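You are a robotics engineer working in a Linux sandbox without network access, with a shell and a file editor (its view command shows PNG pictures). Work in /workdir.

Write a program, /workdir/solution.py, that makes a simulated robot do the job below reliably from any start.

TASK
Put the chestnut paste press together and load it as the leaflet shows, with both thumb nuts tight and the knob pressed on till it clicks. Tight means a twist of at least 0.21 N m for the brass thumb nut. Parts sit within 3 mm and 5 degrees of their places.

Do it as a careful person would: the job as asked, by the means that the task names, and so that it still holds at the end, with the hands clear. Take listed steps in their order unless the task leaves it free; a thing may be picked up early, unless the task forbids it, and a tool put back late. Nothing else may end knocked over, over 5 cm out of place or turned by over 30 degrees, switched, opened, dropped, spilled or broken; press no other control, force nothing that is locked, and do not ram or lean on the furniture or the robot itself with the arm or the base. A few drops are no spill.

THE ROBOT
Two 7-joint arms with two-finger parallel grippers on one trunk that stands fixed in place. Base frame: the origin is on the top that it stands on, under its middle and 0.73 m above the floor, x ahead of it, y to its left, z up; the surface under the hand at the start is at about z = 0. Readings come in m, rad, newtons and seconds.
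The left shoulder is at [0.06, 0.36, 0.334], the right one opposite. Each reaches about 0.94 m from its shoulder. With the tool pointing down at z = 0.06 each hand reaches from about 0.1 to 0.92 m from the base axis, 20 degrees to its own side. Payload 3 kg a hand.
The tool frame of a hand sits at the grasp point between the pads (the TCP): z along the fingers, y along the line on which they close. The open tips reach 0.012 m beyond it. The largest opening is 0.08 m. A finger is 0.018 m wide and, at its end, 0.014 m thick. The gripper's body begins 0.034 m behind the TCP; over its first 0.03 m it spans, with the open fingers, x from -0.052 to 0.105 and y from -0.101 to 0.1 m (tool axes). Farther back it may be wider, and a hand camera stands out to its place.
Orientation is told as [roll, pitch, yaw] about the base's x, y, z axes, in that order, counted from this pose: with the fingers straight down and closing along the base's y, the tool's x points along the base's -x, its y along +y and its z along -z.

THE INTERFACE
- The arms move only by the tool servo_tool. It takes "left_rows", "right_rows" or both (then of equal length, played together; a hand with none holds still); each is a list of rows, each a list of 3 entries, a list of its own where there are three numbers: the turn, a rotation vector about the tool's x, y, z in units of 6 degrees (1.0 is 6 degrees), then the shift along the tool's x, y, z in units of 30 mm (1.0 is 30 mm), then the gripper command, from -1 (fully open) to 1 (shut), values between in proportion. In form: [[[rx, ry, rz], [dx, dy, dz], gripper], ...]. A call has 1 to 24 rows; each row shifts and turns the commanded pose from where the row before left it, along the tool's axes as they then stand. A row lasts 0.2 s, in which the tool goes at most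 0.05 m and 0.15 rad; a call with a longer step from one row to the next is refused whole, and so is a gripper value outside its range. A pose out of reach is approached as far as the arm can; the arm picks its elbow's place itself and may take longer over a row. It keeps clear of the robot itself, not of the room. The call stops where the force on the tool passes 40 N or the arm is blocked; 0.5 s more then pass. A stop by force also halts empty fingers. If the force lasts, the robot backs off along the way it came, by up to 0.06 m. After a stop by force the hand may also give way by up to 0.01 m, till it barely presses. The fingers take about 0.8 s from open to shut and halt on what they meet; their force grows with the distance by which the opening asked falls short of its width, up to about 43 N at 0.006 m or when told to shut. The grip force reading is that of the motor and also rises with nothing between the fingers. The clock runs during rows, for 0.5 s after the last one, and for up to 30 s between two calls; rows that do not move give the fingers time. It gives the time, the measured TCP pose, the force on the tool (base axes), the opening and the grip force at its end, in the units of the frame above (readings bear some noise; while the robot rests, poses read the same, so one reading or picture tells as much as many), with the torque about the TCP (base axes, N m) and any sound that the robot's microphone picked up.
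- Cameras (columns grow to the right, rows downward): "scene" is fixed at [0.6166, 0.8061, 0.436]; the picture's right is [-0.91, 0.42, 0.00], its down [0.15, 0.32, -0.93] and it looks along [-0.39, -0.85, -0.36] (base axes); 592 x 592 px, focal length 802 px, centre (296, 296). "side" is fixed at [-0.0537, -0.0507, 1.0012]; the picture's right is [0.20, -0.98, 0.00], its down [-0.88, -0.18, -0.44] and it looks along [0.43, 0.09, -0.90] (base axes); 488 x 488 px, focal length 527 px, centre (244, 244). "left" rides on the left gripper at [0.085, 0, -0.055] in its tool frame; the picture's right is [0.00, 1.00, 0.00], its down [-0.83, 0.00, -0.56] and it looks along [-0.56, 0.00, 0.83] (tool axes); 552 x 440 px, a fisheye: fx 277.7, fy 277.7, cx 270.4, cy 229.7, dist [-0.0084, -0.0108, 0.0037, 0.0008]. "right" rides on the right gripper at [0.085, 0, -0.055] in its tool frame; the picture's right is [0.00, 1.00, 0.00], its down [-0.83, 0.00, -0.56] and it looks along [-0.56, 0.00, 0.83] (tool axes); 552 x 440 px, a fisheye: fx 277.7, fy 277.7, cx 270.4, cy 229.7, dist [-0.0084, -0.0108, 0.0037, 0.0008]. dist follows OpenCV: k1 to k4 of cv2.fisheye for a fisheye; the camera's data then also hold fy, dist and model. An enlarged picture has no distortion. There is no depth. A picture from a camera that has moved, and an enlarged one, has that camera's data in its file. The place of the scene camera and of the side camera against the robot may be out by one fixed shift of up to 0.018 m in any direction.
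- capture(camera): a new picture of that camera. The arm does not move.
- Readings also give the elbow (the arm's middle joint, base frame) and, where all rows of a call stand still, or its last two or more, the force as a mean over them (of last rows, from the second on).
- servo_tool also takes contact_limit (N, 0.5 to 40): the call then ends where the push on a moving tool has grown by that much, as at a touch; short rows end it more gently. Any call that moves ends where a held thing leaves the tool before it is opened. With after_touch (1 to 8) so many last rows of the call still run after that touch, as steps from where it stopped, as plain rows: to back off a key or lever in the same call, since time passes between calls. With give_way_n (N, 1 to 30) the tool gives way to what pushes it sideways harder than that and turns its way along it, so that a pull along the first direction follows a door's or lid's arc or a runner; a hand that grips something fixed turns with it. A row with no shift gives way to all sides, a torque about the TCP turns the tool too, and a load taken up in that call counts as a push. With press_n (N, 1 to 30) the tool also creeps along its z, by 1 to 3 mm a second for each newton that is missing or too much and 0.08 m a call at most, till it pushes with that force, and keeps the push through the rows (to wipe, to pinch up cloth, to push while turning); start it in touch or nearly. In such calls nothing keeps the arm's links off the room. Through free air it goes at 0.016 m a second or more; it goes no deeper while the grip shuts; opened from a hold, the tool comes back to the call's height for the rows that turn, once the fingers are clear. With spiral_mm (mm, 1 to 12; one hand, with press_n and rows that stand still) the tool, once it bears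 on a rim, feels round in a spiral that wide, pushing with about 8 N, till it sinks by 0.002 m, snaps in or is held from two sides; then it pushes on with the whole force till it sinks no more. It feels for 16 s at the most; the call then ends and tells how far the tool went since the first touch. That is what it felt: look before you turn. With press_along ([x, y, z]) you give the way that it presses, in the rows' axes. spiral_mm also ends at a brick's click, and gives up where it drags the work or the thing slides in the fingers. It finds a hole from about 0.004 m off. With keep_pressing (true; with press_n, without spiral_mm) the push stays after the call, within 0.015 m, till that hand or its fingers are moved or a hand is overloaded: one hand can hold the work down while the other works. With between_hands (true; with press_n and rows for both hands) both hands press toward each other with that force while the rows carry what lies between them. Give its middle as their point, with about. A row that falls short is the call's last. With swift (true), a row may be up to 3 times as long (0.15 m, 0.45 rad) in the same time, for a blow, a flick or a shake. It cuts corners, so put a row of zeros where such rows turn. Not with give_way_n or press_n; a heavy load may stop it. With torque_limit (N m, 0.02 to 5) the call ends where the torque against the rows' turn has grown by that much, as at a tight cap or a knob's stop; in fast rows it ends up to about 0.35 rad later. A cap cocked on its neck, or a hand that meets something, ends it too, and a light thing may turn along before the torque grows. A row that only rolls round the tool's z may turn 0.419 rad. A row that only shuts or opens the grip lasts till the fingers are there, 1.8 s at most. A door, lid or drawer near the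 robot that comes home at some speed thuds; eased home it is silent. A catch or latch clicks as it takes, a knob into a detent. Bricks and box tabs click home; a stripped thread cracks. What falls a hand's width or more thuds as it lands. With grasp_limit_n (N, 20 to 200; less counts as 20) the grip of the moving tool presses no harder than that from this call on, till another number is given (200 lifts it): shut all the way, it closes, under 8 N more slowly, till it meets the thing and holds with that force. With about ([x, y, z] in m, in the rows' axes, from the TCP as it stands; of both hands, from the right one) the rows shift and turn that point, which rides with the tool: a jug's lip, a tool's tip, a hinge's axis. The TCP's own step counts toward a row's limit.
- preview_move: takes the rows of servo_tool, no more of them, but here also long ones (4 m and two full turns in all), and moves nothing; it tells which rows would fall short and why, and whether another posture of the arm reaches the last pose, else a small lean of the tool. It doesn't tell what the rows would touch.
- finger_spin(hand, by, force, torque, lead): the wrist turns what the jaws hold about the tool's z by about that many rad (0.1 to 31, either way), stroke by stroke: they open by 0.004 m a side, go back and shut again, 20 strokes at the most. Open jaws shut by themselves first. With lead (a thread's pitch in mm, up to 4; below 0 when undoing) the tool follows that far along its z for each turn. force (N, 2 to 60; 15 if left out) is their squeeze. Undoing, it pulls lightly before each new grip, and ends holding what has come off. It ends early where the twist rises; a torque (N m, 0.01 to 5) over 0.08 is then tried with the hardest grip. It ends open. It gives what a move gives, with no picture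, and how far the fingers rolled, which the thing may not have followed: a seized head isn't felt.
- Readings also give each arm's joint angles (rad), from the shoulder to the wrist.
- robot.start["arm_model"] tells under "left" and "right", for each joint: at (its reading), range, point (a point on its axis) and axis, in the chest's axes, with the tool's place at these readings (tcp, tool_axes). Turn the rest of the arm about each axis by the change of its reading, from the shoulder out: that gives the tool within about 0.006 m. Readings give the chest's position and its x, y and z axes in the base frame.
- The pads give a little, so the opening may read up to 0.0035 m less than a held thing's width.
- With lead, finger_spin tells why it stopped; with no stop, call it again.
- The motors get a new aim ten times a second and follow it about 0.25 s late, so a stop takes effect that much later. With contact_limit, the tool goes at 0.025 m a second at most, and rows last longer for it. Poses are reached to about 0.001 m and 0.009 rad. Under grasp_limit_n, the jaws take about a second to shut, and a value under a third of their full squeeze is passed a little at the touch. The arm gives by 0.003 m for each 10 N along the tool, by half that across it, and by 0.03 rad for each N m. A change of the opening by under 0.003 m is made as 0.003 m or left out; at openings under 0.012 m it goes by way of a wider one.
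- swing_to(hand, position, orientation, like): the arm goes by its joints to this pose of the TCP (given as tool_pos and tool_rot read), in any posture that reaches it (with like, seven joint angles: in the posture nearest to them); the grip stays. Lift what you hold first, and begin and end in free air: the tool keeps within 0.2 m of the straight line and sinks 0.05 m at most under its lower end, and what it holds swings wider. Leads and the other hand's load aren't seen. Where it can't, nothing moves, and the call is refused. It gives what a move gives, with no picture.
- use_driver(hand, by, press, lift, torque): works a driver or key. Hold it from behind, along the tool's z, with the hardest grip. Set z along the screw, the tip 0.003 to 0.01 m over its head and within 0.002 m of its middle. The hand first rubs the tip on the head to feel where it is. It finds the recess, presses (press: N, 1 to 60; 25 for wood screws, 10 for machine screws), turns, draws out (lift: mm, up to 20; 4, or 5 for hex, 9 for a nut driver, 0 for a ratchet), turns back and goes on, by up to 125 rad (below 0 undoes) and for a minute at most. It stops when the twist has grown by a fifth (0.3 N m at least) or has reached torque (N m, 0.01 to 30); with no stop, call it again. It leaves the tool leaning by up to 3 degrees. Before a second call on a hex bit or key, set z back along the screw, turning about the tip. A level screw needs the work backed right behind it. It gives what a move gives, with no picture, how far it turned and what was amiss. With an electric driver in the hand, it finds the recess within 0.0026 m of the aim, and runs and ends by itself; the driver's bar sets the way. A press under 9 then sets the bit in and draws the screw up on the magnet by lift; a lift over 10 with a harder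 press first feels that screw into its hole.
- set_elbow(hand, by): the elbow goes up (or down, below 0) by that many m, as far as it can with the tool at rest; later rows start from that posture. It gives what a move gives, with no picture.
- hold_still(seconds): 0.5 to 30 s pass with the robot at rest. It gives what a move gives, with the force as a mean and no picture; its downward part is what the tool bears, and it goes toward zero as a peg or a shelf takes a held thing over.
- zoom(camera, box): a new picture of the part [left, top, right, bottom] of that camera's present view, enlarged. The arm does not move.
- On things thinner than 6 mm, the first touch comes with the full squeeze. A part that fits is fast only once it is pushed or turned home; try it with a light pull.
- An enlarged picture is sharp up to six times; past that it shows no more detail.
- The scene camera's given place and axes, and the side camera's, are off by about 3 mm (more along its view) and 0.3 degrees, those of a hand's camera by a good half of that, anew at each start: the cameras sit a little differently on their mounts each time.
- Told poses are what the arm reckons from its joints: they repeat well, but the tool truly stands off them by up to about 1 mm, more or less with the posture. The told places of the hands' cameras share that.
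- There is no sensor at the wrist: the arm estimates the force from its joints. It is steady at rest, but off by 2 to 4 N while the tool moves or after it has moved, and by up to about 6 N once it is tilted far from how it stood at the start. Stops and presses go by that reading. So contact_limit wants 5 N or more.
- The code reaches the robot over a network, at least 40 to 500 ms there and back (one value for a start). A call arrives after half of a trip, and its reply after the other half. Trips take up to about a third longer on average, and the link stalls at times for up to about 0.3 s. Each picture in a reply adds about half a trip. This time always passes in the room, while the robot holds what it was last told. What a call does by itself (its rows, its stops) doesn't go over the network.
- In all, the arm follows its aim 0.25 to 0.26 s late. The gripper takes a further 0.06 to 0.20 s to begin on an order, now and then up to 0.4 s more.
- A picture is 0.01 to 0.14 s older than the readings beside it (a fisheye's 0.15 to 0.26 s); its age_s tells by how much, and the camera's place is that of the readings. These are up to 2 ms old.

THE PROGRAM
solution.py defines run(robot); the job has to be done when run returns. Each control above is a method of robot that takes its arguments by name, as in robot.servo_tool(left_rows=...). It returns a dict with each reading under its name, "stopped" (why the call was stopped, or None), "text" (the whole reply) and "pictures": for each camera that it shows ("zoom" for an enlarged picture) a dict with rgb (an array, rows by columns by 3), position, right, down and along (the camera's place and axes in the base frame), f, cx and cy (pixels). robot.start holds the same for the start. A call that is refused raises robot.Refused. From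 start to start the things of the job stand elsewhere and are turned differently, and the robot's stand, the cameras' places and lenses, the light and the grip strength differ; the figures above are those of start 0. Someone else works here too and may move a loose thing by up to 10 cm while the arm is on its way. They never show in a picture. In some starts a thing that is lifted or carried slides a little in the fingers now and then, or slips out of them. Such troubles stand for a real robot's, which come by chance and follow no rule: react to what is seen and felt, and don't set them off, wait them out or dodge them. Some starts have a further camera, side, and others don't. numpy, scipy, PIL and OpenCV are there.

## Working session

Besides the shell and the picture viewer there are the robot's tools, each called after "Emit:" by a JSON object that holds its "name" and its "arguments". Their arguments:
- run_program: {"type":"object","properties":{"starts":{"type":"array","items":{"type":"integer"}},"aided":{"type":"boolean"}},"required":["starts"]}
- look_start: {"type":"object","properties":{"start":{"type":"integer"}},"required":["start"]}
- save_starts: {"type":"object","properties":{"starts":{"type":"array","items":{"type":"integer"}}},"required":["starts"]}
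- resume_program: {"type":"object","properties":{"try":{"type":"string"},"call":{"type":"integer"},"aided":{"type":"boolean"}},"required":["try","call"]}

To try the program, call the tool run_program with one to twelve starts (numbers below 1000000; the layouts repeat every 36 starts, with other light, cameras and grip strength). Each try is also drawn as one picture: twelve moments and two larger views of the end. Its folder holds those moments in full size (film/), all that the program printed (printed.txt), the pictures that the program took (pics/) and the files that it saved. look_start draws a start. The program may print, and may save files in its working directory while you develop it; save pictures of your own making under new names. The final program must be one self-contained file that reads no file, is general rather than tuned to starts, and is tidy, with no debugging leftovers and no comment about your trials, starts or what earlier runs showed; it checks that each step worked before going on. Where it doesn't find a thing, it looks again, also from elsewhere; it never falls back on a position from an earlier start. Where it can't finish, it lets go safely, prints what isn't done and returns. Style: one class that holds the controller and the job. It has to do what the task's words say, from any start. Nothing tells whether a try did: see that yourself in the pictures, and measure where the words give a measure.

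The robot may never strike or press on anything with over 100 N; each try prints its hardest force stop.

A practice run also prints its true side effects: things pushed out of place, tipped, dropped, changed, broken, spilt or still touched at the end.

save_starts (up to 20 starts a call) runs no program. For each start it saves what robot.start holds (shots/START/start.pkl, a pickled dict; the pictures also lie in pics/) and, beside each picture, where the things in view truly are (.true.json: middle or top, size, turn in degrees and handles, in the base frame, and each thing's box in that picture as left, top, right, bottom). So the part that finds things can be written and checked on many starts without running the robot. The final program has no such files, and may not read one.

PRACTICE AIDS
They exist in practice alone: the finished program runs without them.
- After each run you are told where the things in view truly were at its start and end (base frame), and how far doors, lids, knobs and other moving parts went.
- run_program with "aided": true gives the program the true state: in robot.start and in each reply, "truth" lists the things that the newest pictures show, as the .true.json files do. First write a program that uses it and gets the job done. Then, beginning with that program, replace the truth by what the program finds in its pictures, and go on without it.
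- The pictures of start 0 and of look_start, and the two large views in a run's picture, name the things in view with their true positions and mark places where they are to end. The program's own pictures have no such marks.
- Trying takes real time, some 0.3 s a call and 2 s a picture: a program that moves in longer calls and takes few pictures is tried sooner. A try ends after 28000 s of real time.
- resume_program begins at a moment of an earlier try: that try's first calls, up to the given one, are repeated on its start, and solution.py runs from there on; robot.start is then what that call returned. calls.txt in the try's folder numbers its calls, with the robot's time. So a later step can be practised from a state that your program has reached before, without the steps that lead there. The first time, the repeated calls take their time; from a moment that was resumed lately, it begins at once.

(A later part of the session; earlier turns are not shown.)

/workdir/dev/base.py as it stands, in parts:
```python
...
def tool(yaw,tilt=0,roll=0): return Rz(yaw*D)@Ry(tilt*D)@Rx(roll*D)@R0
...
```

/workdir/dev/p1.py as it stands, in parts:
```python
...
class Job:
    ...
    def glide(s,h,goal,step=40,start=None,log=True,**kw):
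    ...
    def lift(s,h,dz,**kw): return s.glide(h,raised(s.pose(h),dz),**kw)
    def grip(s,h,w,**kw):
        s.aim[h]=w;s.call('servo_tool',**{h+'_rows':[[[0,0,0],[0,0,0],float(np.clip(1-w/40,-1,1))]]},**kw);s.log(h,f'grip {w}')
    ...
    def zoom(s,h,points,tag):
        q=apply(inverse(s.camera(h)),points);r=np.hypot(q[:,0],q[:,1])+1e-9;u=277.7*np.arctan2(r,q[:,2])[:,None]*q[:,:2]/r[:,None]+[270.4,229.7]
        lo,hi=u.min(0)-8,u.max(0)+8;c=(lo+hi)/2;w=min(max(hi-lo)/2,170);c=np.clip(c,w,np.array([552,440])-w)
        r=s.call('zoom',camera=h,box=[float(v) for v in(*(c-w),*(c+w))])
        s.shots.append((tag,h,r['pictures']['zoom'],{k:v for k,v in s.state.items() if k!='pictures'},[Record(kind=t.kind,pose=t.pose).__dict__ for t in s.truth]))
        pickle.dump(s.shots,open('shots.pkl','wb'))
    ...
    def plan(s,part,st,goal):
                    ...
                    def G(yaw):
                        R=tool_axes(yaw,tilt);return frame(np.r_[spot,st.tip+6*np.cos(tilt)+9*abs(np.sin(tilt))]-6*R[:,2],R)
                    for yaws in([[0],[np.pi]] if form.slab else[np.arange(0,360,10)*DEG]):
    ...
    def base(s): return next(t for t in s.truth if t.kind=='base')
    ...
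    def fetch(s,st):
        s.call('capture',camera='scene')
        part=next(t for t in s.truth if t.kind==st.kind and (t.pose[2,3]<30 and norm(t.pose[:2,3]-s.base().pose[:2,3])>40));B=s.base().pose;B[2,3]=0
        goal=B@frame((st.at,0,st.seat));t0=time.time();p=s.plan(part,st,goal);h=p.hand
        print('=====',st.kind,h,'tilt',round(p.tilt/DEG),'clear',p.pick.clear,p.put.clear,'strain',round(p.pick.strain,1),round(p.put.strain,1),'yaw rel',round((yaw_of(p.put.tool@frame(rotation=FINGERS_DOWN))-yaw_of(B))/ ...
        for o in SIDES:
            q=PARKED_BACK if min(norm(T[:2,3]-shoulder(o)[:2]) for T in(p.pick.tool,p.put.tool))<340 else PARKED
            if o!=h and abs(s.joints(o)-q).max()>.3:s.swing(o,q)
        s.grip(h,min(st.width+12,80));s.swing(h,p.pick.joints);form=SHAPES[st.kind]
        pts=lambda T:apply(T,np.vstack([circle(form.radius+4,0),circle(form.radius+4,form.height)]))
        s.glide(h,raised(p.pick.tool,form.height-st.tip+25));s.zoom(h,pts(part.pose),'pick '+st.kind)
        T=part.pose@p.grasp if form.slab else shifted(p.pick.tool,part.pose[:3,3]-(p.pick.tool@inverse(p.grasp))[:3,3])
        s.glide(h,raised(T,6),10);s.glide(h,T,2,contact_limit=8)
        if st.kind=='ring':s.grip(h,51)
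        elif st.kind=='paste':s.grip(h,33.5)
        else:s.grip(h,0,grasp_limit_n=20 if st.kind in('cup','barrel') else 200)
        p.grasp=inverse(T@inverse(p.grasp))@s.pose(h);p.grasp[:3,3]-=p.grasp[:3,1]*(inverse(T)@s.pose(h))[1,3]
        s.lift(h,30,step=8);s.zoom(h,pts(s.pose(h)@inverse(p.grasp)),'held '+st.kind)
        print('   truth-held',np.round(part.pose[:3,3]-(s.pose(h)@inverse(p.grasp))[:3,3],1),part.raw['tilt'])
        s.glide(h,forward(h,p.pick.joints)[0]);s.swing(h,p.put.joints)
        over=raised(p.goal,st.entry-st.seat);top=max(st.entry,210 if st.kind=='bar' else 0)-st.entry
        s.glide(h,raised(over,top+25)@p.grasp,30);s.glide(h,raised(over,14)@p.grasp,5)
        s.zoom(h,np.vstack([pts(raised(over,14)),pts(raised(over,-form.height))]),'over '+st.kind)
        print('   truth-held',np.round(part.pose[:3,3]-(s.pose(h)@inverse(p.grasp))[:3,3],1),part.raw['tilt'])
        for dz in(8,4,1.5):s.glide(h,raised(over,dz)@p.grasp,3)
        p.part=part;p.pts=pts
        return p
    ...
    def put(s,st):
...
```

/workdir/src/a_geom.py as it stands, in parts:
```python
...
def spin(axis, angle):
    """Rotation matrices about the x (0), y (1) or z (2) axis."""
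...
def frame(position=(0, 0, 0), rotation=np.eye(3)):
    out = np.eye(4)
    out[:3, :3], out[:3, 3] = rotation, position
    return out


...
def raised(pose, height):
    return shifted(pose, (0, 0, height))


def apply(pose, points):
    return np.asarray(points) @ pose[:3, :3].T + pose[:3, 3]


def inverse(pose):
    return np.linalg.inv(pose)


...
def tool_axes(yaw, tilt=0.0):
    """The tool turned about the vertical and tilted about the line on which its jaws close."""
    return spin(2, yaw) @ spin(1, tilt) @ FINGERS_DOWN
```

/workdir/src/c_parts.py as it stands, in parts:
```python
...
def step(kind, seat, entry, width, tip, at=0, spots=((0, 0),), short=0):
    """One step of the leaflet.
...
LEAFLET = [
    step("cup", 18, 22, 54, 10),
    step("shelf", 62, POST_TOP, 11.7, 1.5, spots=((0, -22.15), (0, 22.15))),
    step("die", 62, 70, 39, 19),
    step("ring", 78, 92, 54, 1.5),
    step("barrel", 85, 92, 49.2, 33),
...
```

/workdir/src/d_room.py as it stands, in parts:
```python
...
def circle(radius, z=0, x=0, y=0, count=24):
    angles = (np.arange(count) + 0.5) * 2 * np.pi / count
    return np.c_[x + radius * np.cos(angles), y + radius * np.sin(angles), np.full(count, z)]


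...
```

Emit:
{"name": "resume_program", "arguments": {"try": "019_start0", "call": 93, "aided": true}}

```text
start 0: the program ran to its end; ended at 275 s after 47 calls; force stops 1, the hardest at 40 N; side effects: cp seal is still touched; picture: runs/020_start0/film.png
truly, at the start (base frame, m): press base middle [0.181, 0.006, 0.089], turned 140.0 degrees; catch cup middle [0.152, -0.158, 0.01], turned -56.0 degrees; barrel shelf middle [0.269, 0.281, 0.019], turned -13.0 degrees; perforated die middle [0.302, 0.167, 0.015], turned 177.0 degrees; red seal ring middle [0.314, -0.142, 0.004], turned -94.0 degrees; clear barrel middle [0.398, 0.026, 0.025], turned 164.0 degrees; chestnut paste roll middle [0.417, 0.106, 0.018], turned 11.0 degrees; piston middle [0.206, -0.3, 0.043], turned 98.0 degrees; long sleeve middle [0.446, 0.323, 0.053], turned -121.0 degrees; long sleeve middle [0.418, 0.275, 0.053], turned -121.0 degrees; top bar middle [0.289, 0.365, 0.02], turned -13.0 degrees; guide bush middle [0.433, -0.175, 0.009], turned 98.0 degrees; brass thumb nut middle [0.38, -0.273, 0.007], turned 87.0 degrees; brass thumb nut middle [0.425, -0.343, 0.007], turned -160.0 degrees; round knob middle [0.461, -0.23, 0.013], turned -99.0 degrees; press leaflet middle [0.595, 0.109, 0.133], turned -88.0 degrees
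truly, at the end (base frame, m): press base middle [0.181, 0.006, 0.089], turned 140.0 degrees; catch cup middle [0.181, 0.006, 0.028], turned -81.0 degrees; barrel shelf middle [0.181, 0.006, 0.066], turned -40.0 degrees; perforated die middle [0.181, 0.007, 0.077], turned -170.0 degrees; red seal ring middle [0.313, -0.143, 0.018], turned -96.0 degrees; clear barrel middle [0.398, 0.026, 0.025], turned 164.0 degrees; chestnut paste roll middle [0.417, 0.106, 0.018], turned 11.0 degrees; piston middle [0.206, -0.3, 0.043], turned 98.0 degrees; long sleeve middle [0.446, 0.323, 0.053], turned -121.0 degrees; long sleeve middle [0.418, 0.275, 0.053], turned -121.0 degrees; top bar middle [0.289, 0.365, 0.02], turned -13.0 degrees; guide bush middle [0.433, -0.175, 0.009], turned 98.0 degrees; brass thumb nut middle [0.38, -0.273, 0.007], turned 87.0 degrees; brass thumb nut middle [0.425, -0.343, 0.007], turned -160.0 degrees; round knob middle [0.461, -0.23, 0.013], turned -99.0 degrees; paste board middle [0.406, -0.085, 0.002], turned -90.0 degrees
rr [0.1 0.4 0. ] rot [0. 0. 0.] F[-0.7 -0.6 -0.7] w=44.3 g=0.1  
    lifted [ 0.4  0.  23.3] 0 [0.054, 0.054, 0.007]
 213.6 left wait z=27.2 F[-0.7 -0.6 -0.7] w=44.3 g=0.0  
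    10 s [ 0.4 -0.1 23.2] 0 [0.054, 0.054, 0.007]
 216.4 left glide z=19.1 err [-0.1 -0.2  5.9] rot [0. 0. 0.] F[-0.2 -1.4  2.1] w=44.3 g=0.1 stopped in row 7 (left hand): the force on the tool changed by as much 
 217.7 left grip 66 z=19.3 F[-0.8  0.  -0.6] w=61.4 g=0.0 stopped in row 1 (left hand): the force on the tool passed its limit a 
 219.4 left glide z=28.9 err [ 0.8  0.1 -0.4] rot [0. 0. 0.] F[-2.8 -0.8  0.9] w=66.4 g=0.1  
    free [ 0.2  0.2 24.9] 0 [0.054, 0.054, 0.007]
 221.2 left glide z=21.0 err [ 0.5 -0.1  0.2] rot [ 2. -2.  2.] F[-2.4 -0.7  0.8] w=66.4 g=0.0  
 223.1 left glide z=13.0 err [-0.4 -0.2  0.2] rot [-2.  5. -1.] F[-3.4 -0.5 -0.8] w=66.4 g=0.1  
 225.8 left grip 41 z=13.4 F[-2.1 -1.8 -1.3] w=40.5 g=0.8  
    grip 41 [-0.1 -0.3  9.4] 0 [0.054, 0.054, 0.007]
 228.4 left glide z=27.9 err [-0.7 -0.2 -0.5] rot [0. 0. 0.] F[-0.9  0.5 -0.9] w=40.5 g=1.7  
    lifted [-0.4 -0.1 13.9] 0 [0.054, 0.054, 0.007]
 240.0 left wait z=27.8 F[-0.9  0.5 -0.8] w=40.2 g=0.0  
    10 s [-0.4 -1.  23.8] 0 [0.054, 0.054, 0.007]
 242.9 left glide z=19.2 err [0.2 0.2 5.4] rot [0. 0. 0.] F[-3.2  0.1  1.2] w=40.0 g=0.1 stopped in row 7 (left hand): the force on the tool changed by as much 
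 244.4 left grip 66 z=19.1 F[-2.5  0.3  1. ] w=65.9 g=0.0  
 245.6 left glide z=29.4 err [-0.3  0.3  0.3] rot [0. 0. 0.] F[-1.5 -0.2 -0.6] w=65.9 g=0.1  
    free [ 0.1 -1.1 25.4] 0 [0.054, 0.054, 0.007]
 247.4 left glide z=20.6 err [ 0.6 -0.1 -0.2] rot [ 2. -2. -9.] F[-1.8 -0.6 -0.4] w=65.9 g=0.0  
 249.1 left glide z=13.2 err [-0.3 -0.2  0.4] rot [2. 0. 1.] F[-1.1 -0.4  0.2] w=65.9 g=0.0  
 250.3 left glide z=32.7 err [ 0.3  0.8 -0.5] rot [ 0. -0. -2.] F[-1.1 -0.6 -1.9] w=65.9 g=0.0  
 254.2 left grip 20 z=33.0 F[-1.6 -0.6  0. ] w=19.5 g=0.0  
 255.3 left glide z=25.1 err [-0.2  0.5  0.3] rot [ 4. -2.  1.] F[-1.7 -0.3 -1.5] w=19.5 g=0.0  
 257.7 left glide z=12.3 err [-0.1 -0.2 -0.5] rot [-5.  2.  3.] F[-1.2 -0.3 -0.4] w=19.5 g=0.0  
 259.6 left grip 0 z=12.6 F[-1.5 -0.5 -0.2] w=7.5 g=29.7  
    wall [  0.5 -22.3   8.5] 0 [0.054, 0.054, 0.007]
 262.4 left glide z=27.4 err [-0.2 -0.6 -0.2] rot [0. 0. 0.] F[-2.6 -0.6 -0.7] w=7.5 g=29.5  
    lifted [ -0.  -22.6   9.3] 0 [0.054, 0.054, 0.007]
 274.0 left wait z=27.3 F[-2.5 -0.4 -0.8] w=7.4 g=28.8  
    10 s [ -0.  -22.6   9.2] 0 [0.054, 0.054, 0.007]
```

```bash
cd /workdir && cat runs/020_start0/printed.txt | head -40; python3 dev/showshots.py runs/020_start0 '.' 330 5; cat dev/showshots.py
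```

```text
 173.9 left grip 48 z=12.3 F[-1.3 -0.8  1.4] w=48.2 g=2.0  
    grip 48 [-0.1 -0.   8.3] 0 [0.054, 0.054, 0.007]
 176.6 left glide z=27.7 err [-0.1  0.   0.4] rot [0. 0. 0.] F[-1.9  0.2 -0.9] w=47.7 g=0.1  
    lifted [-0.2  0.9 23.7] 0 [0.054, 0.054, 0.007]
 188.2 left wait z=27.6 F[-1.8  0.1 -0.8] w=47.7 g=0.1  
    10 s [-0.2  1.  23.6] 0 [0.054, 0.054, 0.007]
 190.9 left glide z=19.3 err [-0.1 -0.1  5.7] rot [0. 0. 0.] F[-2.   0.3  1.3] w=47.7 g=0.0 stopped in row 6 (left hand): the force on the tool changed by as much 
 192.3 left grip 66 z=19.2 F[-2.   0.4  1.3] w=65.8 g=0.1  
 193.4 left glide z=29.0 err [-0.1  0.2 -0.2] rot [0. 0. 0.] F[-1.7 -0.5 -0.1] w=65.8 g=0.0  
    free [ 0.  -0.2 25. ] 0 [0.054, 0.054, 0.007]
 195.3 left glide z=21.6 err [0.5 0.1 0.8] rot [0. 0. 0.] F[-2.3 -0.1 -1.1] w=65.8 g=0.1  
 197.3 left glide z=12.2 err [-0.1 -0.6 -0.6] rot [0. 0. 0.] F[-2.4  0.3  0.3] w=65.8 g=0.1  
 199.4 left grip 45 z=12.3 F[-1.9  1.  -0.8] w=44.6 g=1.5  
    grip 45 [ 0.  -0.1  8.3] 0 [0.054, 0.054, 0.007]
 202.1 left glide z=27.3 err [0.1 0.4 0. ] rot [0. 0. 0.] F[-0.7 -0.6 -0.7] w=44.3 g=0.1  
    lifted [ 0.4  0.  23.3] 0 [0.054, 0.054, 0.007]
 213.6 left wait z=27.2 F[-0.7 -0.6 -0.7] w=44.3 g=0.0  
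    10 s [ 0.4 -0.1 23.2] 0 [0.054, 0.054, 0.007]
 216.4 left glide z=19.1 err [-0.1 -0.2  5.9] rot [0. 0. 0.] F[-0.2 -1.4  2.1] w=44.3 g=0.1 stopped in row 7 (left hand): the force on the tool changed by as much 
 217.7 left grip 66 z=19.3 F[-0.8  0.  -0.6] w=61.4 g=0.0 stopped in row 1 (left hand): the force on the tool passed its limit a 
 219.4 left glide z=28.9 err [ 0.8  0.1 -0.4] rot [0. 0. 0.] F[-2.8 -0.8  0.9] w=66.4 g=0.1  
    free [ 0.2  0.2 24.9] 0 [0.054, 0.054, 0.007]
 221.2 left glide z=21.0 err [ 0.5 -0.1  0.2] rot [ 2. -2.  2.] F[-2.4 -0.7  0.8] w=66.4 g=0.0  
 223.1 left glide z=13.0 err [-0.4 -0.2  0.2] rot [-2.  5. -1.] F[-3.4 -0.5 -0.8] w=66.4 g=0.1  
 225.8 left grip 41 z=13.4 F[-2.1 -1.8 -1.3] w=40.5 g=0.8  
    grip 41 [-0.1 -0.3  9.4] 0 [0.054, 0.054, 0.007]
 228.4 left glide z=27.9 err [-0.7 -0.2 -0.5] rot [0. 0. 0.] F[-0.9  0.5 -0.9] w=40.5 g=1.7  
    lifted [-0.4 -0.1 13.9] 0 [0.054, 0.054, 0.007]
 240.0 left wait z=27.8 F[-0.9  0.5 -0.8] w=40.2 g=0.0  
    10 s [-0.4 -1.  23.8] 0 [0.054, 0.054, 0.007]
 242.9 left glide z=19.2 err [0.2 0.2 5.4] rot [0. 0. 0.] F[-3.2  0.1  1.2] w=40.0 g=0.1 stopped in row 7 (left hand): the force on the tool changed by as much 
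 244.4 left grip 66 z=19.1 F[-2.5  0.3  1. ] w=65.9 g=0.0  
 245.6 left glide z=29.4 err [-0.3  0.3  0.3] rot [0. 0. 0.] F[-1.5 -0.2 -0.6] w=65.9 g=0.1  
    free [ 0.1 -1.1 25.4] 0 [0.054, 0.054, 0.007]
 247.4 left glide z=20.6 err [ 0.6 -0.1 -0.2] rot [ 2. -2. -9.] F[-1.8 -0.6 -0.4] w=65.9 g=0.0  
 249.1 left glide z=13.2 err [-0.3 -0.2  0.4] rot [2. 0. 1.] F[-1.1 -0.4  0.2] w=65.9 g=0.0  
 250.3 left glide z=32.7 err [ 0.3  0.8 -0.5] rot [ 0. -0. -2.] F[-1.1 -0.6 -1.9] w=65.9 g=0.0  
 254.2 left grip 20 z=33.0 F[-1.6 -0.6  0. ] w=19.5 g=0.0  
 255.3 left glide z=25.1 err [-0.2  0.5  0.3] rot [ 4. -2.  1.] F[-1.7 -0.3 -1.5] w=19.5 g=0.0  
 257.7 left glide z=12.3 err [-0.1 -0.2 -0.5] rot [-5.  2.  3.] F[-1.2 -0.3 -0.4] w=19.5 g=0.0  
import sys,pickle,re,numpy as np,cv2
from PIL import Image
S=pickle.load(open(sys.argv[1]+'/shots.pkl','rb'));size=int(sys.argv[3]);cols=int(sys.argv[4])
S=[s for s in S if re.search(sys.argv[2],s[0])]
W=np.zeros(((len(S)+cols-1)//cols*size,cols*size,3),np.uint8)
for i,s in enumerate(S):
    m=cv2.resize(s[2]['rgb'],(size,size),interpolation=cv2.INTER_AREA);cv2.putText(m,s[0],(4,14),0,.5,(255,255,0),1)
    W[i//cols*size:(i//cols+1)*size,i%cols*size:(i%cols+1)*size]=m
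Image.fromarray(W).save('pics/a.png')
```

View /workdir/pics/a.png

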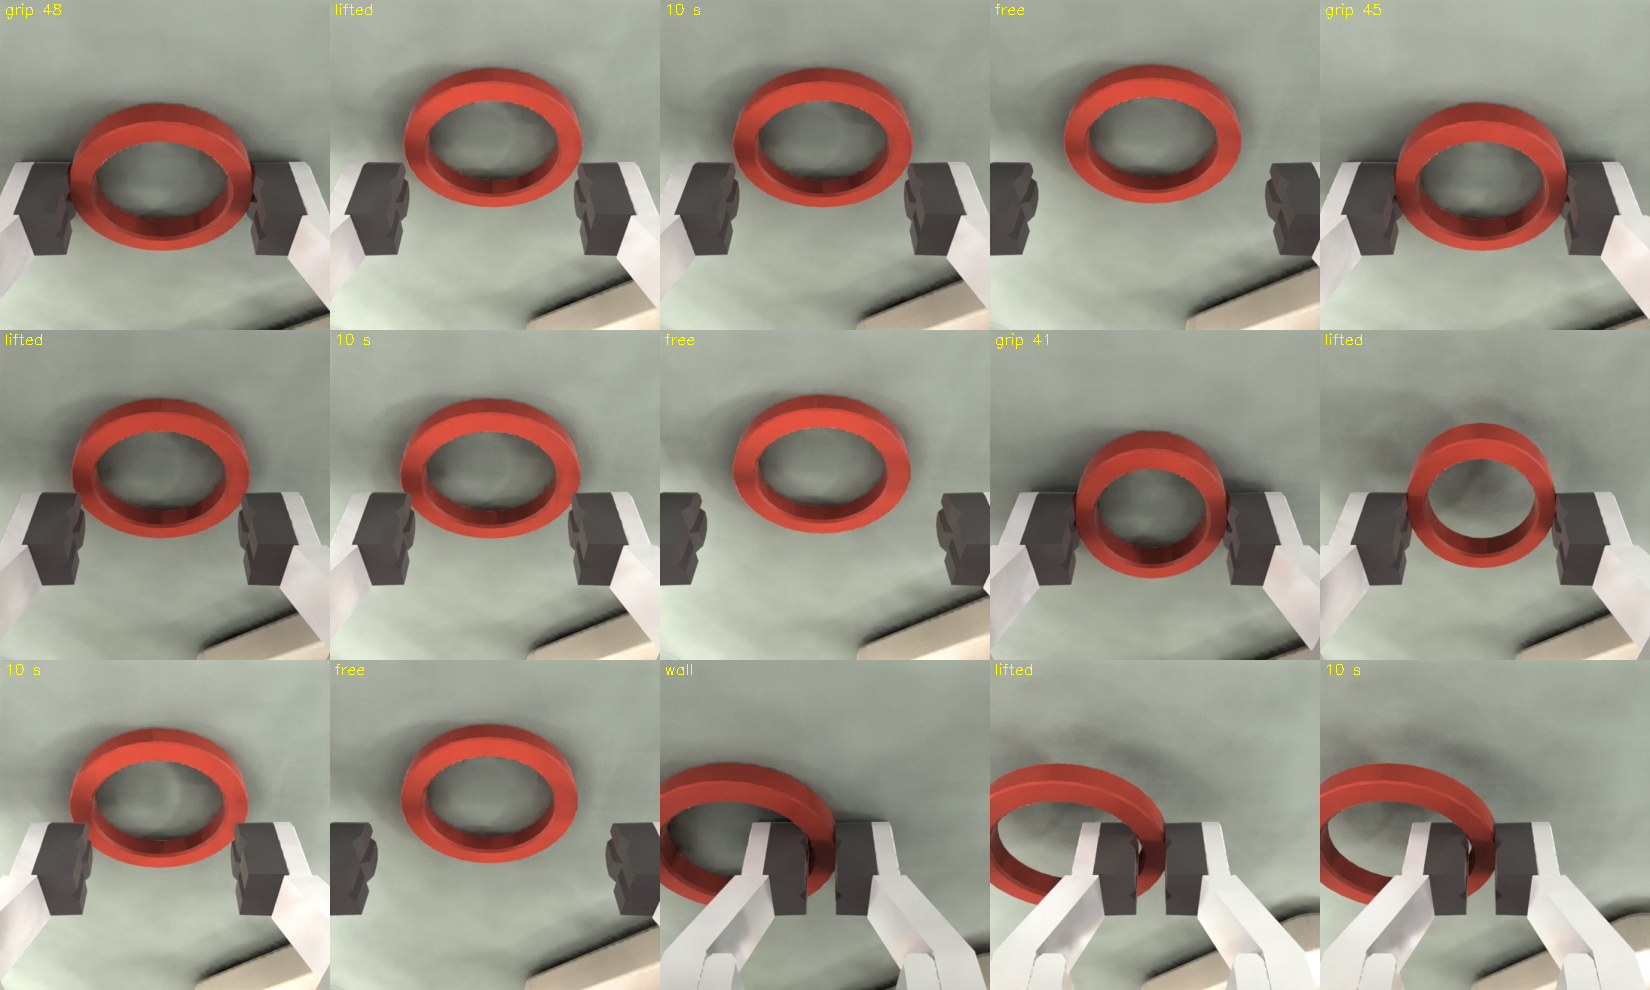

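```bash
cd /workdir && sed -n 76,96p runs/019_start0/calls.txt | cut -c1-160; grep -n "=====" runs/019_start0/printed.txt
```

```text
76 135.2 s servo_tool
77 136.9 s servo_tool
78 138.7 s servo_tool
79 140.0 s servo_tool
80 142.0 s servo_tool
81 142.4 s zoom
82 144.7 s servo_tool
83 145.1 s capture
84 150.5 s swing_to
85 154.6 s swing_to
86 156.3 s servo_tool
87 160.1 s swing_to
88 162.7 s swing_to
89 165.2 s swing_to
90 167.4 s servo_tool
91 167.8 s zoom
92 169.5 s servo_tool
93 171.3 s servo_tool
94 173.2 s servo_tool
95 175.5 s servo_tool
96 175.9 s zoom
1:===== ring left tilt 0 clear 30 10 strain 1.1 0.6 yaw rel -210 plan s 1.1
```

```bash
cd /workdir && python3 - <<'E'
s=open('dev/p1.py').read()
s=s.replace("R=tool_axes(yaw,tilt);return frame(np.r_[spot,st.tip+6*np.cos(tilt)+9*abs(np.sin(tilt))]-6*R[:,2],R)",
"R=tool_axes(yaw,tilt);return frame(spin(2,0 if form.slab else yaw)@np.r_[spot,st.tip+6*np.cos(tilt)+9*abs(np.sin(tilt))]-6*R[:,2],R)")
s=s.replace("if st.kind=='ring':s.grip(h,51)\n        elif st.kind=='paste'","if st.kind=='paste'").replace("in('cup','barrel')","in('cup','barrel','ring')")
open('dev/p1.py','w').write(s)
s=open('src/c_parts.py').read()
s=s.replace('step("ring", 78, 92, 54, 1.5),','step("ring", 78, 92, 7, 2.5, spots=((0, -23.2), (0, 23.2)), short=11.5),')
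open('src/c_parts.py','w').write(s)
E
cat > dev/p2.py <<'E'
def run(robot):
    s=Job(robot);h='left';s.lift(h,60);st=LEAFLET[3]
    p=s.fetch(st);h=p.hand;part=p.part
    def rep(tag):
        s.zoom(h,apply(p.goal,np.vstack([circle(45,-6),circle(45,30)])),tag);print('   ',tag,np.round(apply(inverse(s.base().pose),np.array(part.raw['centre'])*1000),1),part.raw['tilt'])
    rep('hover')
    s.lift(h,-7,step=.7,contact_limit=5);rep('touch')
    s.lift(h,1);s.grip(h,14);rep('open')
    s.lift(h,10,step=3);rep('up')
    T=p.put.tool.copy();T[:3,3]=apply(p.goal,(0,0,14+12+6));s.grip(h,43);s.glide(h,raised(T,5));s.glide(h,T,3);rep('above')
    s.lift(h,-17,step=1.5,contact_limit=6);rep('pressed');s.lift(h,25,step=5);rep('end')
E
cat src/a_geom.py src/b_kin.py src/c_parts.py src/d_room.py dev/p1.py dev/p2.py > solution.py
```

```text
(no output)
```

Emit:
{"name": "resume_program", "arguments": {"try": "019_start0", "call": 93, "aided": true}}

```text
start 0: the program crashed; ended at 173 s after 2 calls; force stops 0; side effects: none; picture: runs/021_start0/film.png
truly, at the start (base frame, m): press base middle [0.181, 0.006, 0.089], turned 140.0 degrees; catch cup middle [0.152, -0.158, 0.01], turned -56.0 degrees; barrel shelf middle [0.269, 0.281, 0.019], turned -13.0 degrees; perforated die middle [0.302, 0.167, 0.015], turned 177.0 degrees; red seal ring middle [0.314, -0.142, 0.004], turned -94.0 degrees; clear barrel middle [0.398, 0.026, 0.025], turned 164.0 degrees; chestnut paste roll middle [0.417, 0.106, 0.018], turned 11.0 degrees; piston middle [0.206, -0.3, 0.043], turned 98.0 degrees; long sleeve middle [0.446, 0.323, 0.053], turned -121.0 degrees; long sleeve middle [0.418, 0.275, 0.053], turned -121.0 degrees; top bar middle [0.289, 0.365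, 0.02], turned -13.0 degrees; guide bush middle [0.433, -0.175, 0.009], turned 98.0 degrees; brass thumb nut middle [0.38, -0.273, 0.007], turned 87.0 degrees; brass thumb nut middle [0.425, -0.343, 0.007], turned -160.0 degrees; round knob middle [0.461, -0.23, 0.013], turned -99.0 degrees; press leaflet middle [0.595, 0.109, 0.133], turned -88.0 degrees
truly, at the end (base frame, m): press base middle [0.181, 0.006, 0.089], turned 140.0 degrees; catch cup middle [0.181, 0.006, 0.028], turned -81.0 degrees; barrel shelf middle [0.181, 0.006, 0.066], turned -40.0 degrees; perforated die middle [0.181, 0.007, 0.077], turned -170.0 degrees; red seal ring middle [0.314, -0.142, 0.004], turned -94.0 degrees; clear barrel middle [0.398, 0.026, 0.025], turned 164.0 degrees; chestnut paste roll middle [0.417, 0.106, 0.018], turned 11.0 degrees; piston middle [0.206, -0.3, 0.043], turned 98.0 degrees; long sleeve middle [0.446, 0.323, 0.053], turned -121.0 degrees; long sleeve middle [0.418, 0.275, 0.053], turned -121.0 degrees; top bar middle [0.289, 0.365, 0.02], turned -13.0 degrees; guide bush middle [0.433, -0.175, 0.009], turned 98.0 degrees; brass thumb nut middle [0.38, -0.273, 0.007], turned 87.0 degrees; brass thumb nut middle [0.425, -0.343, 0.007], turned -160.0 degrees; round knob middle [0.461, -0.23, 0.013], turned -99.0 degrees; paste board middle [0.406, -0.085, 0.002], turned -90.0 degrees
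 172.6 left glide z=72.1 err [ 0.2  0.6 -0.3] rot [0. 0. 0.] F[-1.3 -0.8 -0.1] w=66.6 g=0.1  
Traceback (most recent call last):
  File "solution.py", line 511, in run
    p=s.fetch(st);h=p.hand;part=p.part
  File "solution.py", line 470, in fetch
    goal=B@frame((st.at,0,st.seat));t0=time.time();p=s.plan(part,st,goal);h=p.hand
                                                                            ^^^^^^
AttributeError: 'NoneType' object has no attribute 'hand'
```

```bash
cd /workdir && sed -i 's/short=11.5/short=12.5/' src/c_parts.py && cat src/a_geom.py src/b_kin.py src/c_parts.py src/d_room.py dev/p1.py dev/p2.py > solution.py
```

```text
(no output)
```

Emit:
{"name": "resume_program", "arguments": {"try": "019_start0", "call": 93, "aided": true}}

```text
start 0: the program ran to its end; ended at 228 s after 35 calls; force stops 0; side effects: none; picture: runs/022_start0/film.png
truly, at the start (base frame, m): press base middle [0.181, 0.006, 0.089], turned 140.0 degrees; catch cup middle [0.152, -0.158, 0.01], turned -56.0 degrees; barrel shelf middle [0.269, 0.281, 0.019], turned -13.0 degrees; perforated die middle [0.302, 0.167, 0.015], turned 177.0 degrees; red seal ring middle [0.314, -0.142, 0.004], turned -94.0 degrees; clear barrel middle [0.398, 0.026, 0.025], turned 164.0 degrees; chestnut paste roll middle [0.417, 0.106, 0.018], turned 11.0 degrees; piston middle [0.206, -0.3, 0.043], turned 98.0 degrees; long sleeve middle [0.446, 0.323, 0.053], turned -121.0 degrees; long sleeve middle [0.418, 0.275, 0.053], turned -121.0 degrees; top bar middle [0.289, 0.365, 0.02], turned -13.0 degrees; guide bush middle [0.433, -0.175, 0.009], turned 98.0 degrees; brass thumb nut middle [0.38, -0.273, 0.007], turned 87.0 degrees; brass thumb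 nut middle [0.425, -0.343, 0.007], turned -160.0 degrees; round knob middle [0.461, -0.23, 0.013], turned -99.0 degrees; press leaflet middle [0.595, 0.109, 0.133], turned -88.0 degrees
truly, at the end (base frame, m): press base middle [0.181, 0.006, 0.089], turned 140.0 degrees; catch cup middle [0.181, 0.006, 0.028], turned -81.0 degrees; barrel shelf middle [0.181, 0.006, 0.066], turned -40.0 degrees; perforated die middle [0.181, 0.007, 0.077], turned -170.0 degrees; red seal ring middle [0.182, 0.007, 0.082], turned -128.0 degrees; clear barrel middle [0.398, 0.026, 0.025], turned 164.0 degrees; chestnut paste roll middle [0.417, 0.106, 0.018], turned 11.0 degrees; piston middle [0.206, -0.3, 0.043], turned 98.0 degrees; long sleeve middle [0.446, 0.323, 0.053], turned -121.0 degrees; long sleeve middle [0.418, 0.275, 0.053], turned -121.0 degrees; top bar middle [0.289, 0.365, 0.02], turned -13.0 degrees; guide bush middle [0.433, -0.175, 0.009], turned 98.0 degrees; brass thumb nut middle [0.38, -0.273, 0.007], turned 87.0 degrees; brass thumb nut middle [0.425, -0.343, 0.007], turned -160.0 degrees; round knob middle [0.461, -0.23, 0.013], turned -99.0 degrees; paste board middle [0.406, -0.085, 0.002], turned -90.0 degrees
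1.6
 178.2 left grip 19 z=72.1 F[-0.9 -0.6 -1.2] w=18.6 g=0.1  
 185.4 left swing dq 0.05 z=282.7 err [0.1 0.6 0.2] rot [-4. -2.  3.] F[-1.4 -0.6 -0.6] w=18.6 g=0.1  
 187.5 left glide z=44.7 err [-0.8 -1.7  0.4] rot [ 5.  2. -3.] F[-2.3 -0.6 -0.8] w=18.6 g=0.0  
 189.8 left glide z=20.3 err [ 0.4 -0.4 -0.5] rot [ 0.  0. -4.] F[-1.1 -0.3 -0.5] w=18.6 g=0.1  
 191.4 left glide z=14.5 err [-0.7  0.6 -0.2] rot [-3. -1.  5.] F[-2.2 -0.4 -1.1] w=18.6 g=0.1  
 193.1 left grip 0 z=14.6 F[-2.3 -0.3 -0.9] w=7.4 g=32.4  
 194.9 left glide z=45.1 err [0.3 0.1 0.5] rot [0. 0. 0.] F[-0.7 -0.1 -0.5] w=7.4 g=32.6  
   truth-held [-0.3 -0.6 -0.5] 0
 197.7 left glide z=282.5 err [ 0.   0.7 -0. ] rot [ 0.  2. -4.] F[-1.4 -0.7 -1.8] w=7.4 g=31.9  
 200.0 left swing dq 0.05 z=282.7 err [-0.2  0.3  0.2] rot [-2. -3.  4.] F[-1.1 -0.5 -0.3] w=7.4 g=32.3  
 202.2 left glide z=131.0 err [-0.7 -0.3 -0.3] rot [-1. -1. -3.] F[-2.1 -1.3  0.1] w=7.4 g=32.2  
 203.7 left glide z=120.5 err [ 0.5 -0.2  0.2] rot [ 3.  6. -3.] F[-1.5  0.4  0.4] w=7.4 g=32.2  
   truth-held [-0.3  0.1 -0.3] 0
 205.8 left glide z=114.3 err [-0.4 -0.4 -0. ] rot [ 1. -1.  6.] F[-1.5 -1.4  0.6] w=7.4 g=32.3  
 207.1 left glide z=110.9 err [-0.   0.5  0.6] rot [ 1. -3. -3.] F[-3.  -0.6  0.3] w=7.4 g=32.0  
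 208.5 left glide z=107.4 err [ 0.4  0.3 -0.4] rot [ 1. -1. -3.] F[-2.1 -0.9  0.6] w=7.4 g=31.7  
    hover [ 0.8  0.6 96. ] 0
 211.3 left glide z=104.1 err [-0.2  0.2  3.7] rot [0. 0. 0.] F[-1.7 -1.   0.2] w=7.4 g=31.9 stopped in row 6 (left hand): the force on the tool changed by as much 
    touch [ 0.8  0.6 93. ] 0
 213.1 left glide z=105.1 err [ 0.  -0.2  0. ] rot [-0. -2. -0.] F[-2.  -0.5 -0.4] w=7.4 g=32.4  
 214.5 left grip 14 z=105.0 F[-1.9 -0.6 -0.4] w=14.2 g=0.0  
    open [-0.1 -1.4 82. ] 0
 216.9 left glide z=114.9 err [-0.4 -0.1 -0.1] rot [0. 0. 0.] F[-1.7 -1.1 -0.3] w=14.2 g=0.1  
    up [-0.1 -1.4 82. ] 0
 218.9 left grip 43 z=114.7 F[-1.7 -1.1 -0.2] w=43.4 g=0.1  
 220.0 left glide z=115.9 err [ 0.4 -0.3  0.9] rot [2. 5. 4.] F[-2.7  1.1 -0.7] w=43.4 g=0.1  
 221.4 left glide z=109.6 err [-0.4 -0.4 -0.4] rot [-4. -3.  3.] F[-2.4 -0.9  0.6] w=43.4 g=0.0  
    above [-0.1 -1.4 82. ] 0
 224.3 left glide z=103.6 err [ 0.1  0.3 11. ] rot [0. 1. 0.] F[-1.2 -1.  -0.7] w=43.4 g=0.0 stopped in row 7 (left hand): the force on the tool changed by as much 
    pressed [-0.1 -1.4 82. ] 0
 226.9 left glide z=128.7 err [0.1 0.2 0.1] rot [ 2. -1. -0.] F[-1.8  0.4 -1.4] w=43.4 g=0.1  
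    end [-0.1 -1.4 82. ] 0
```

```bash
cd /workdir && python3 dev/showshots.py runs/022_start0 '.' 330 5
```

```text
(no output)
```

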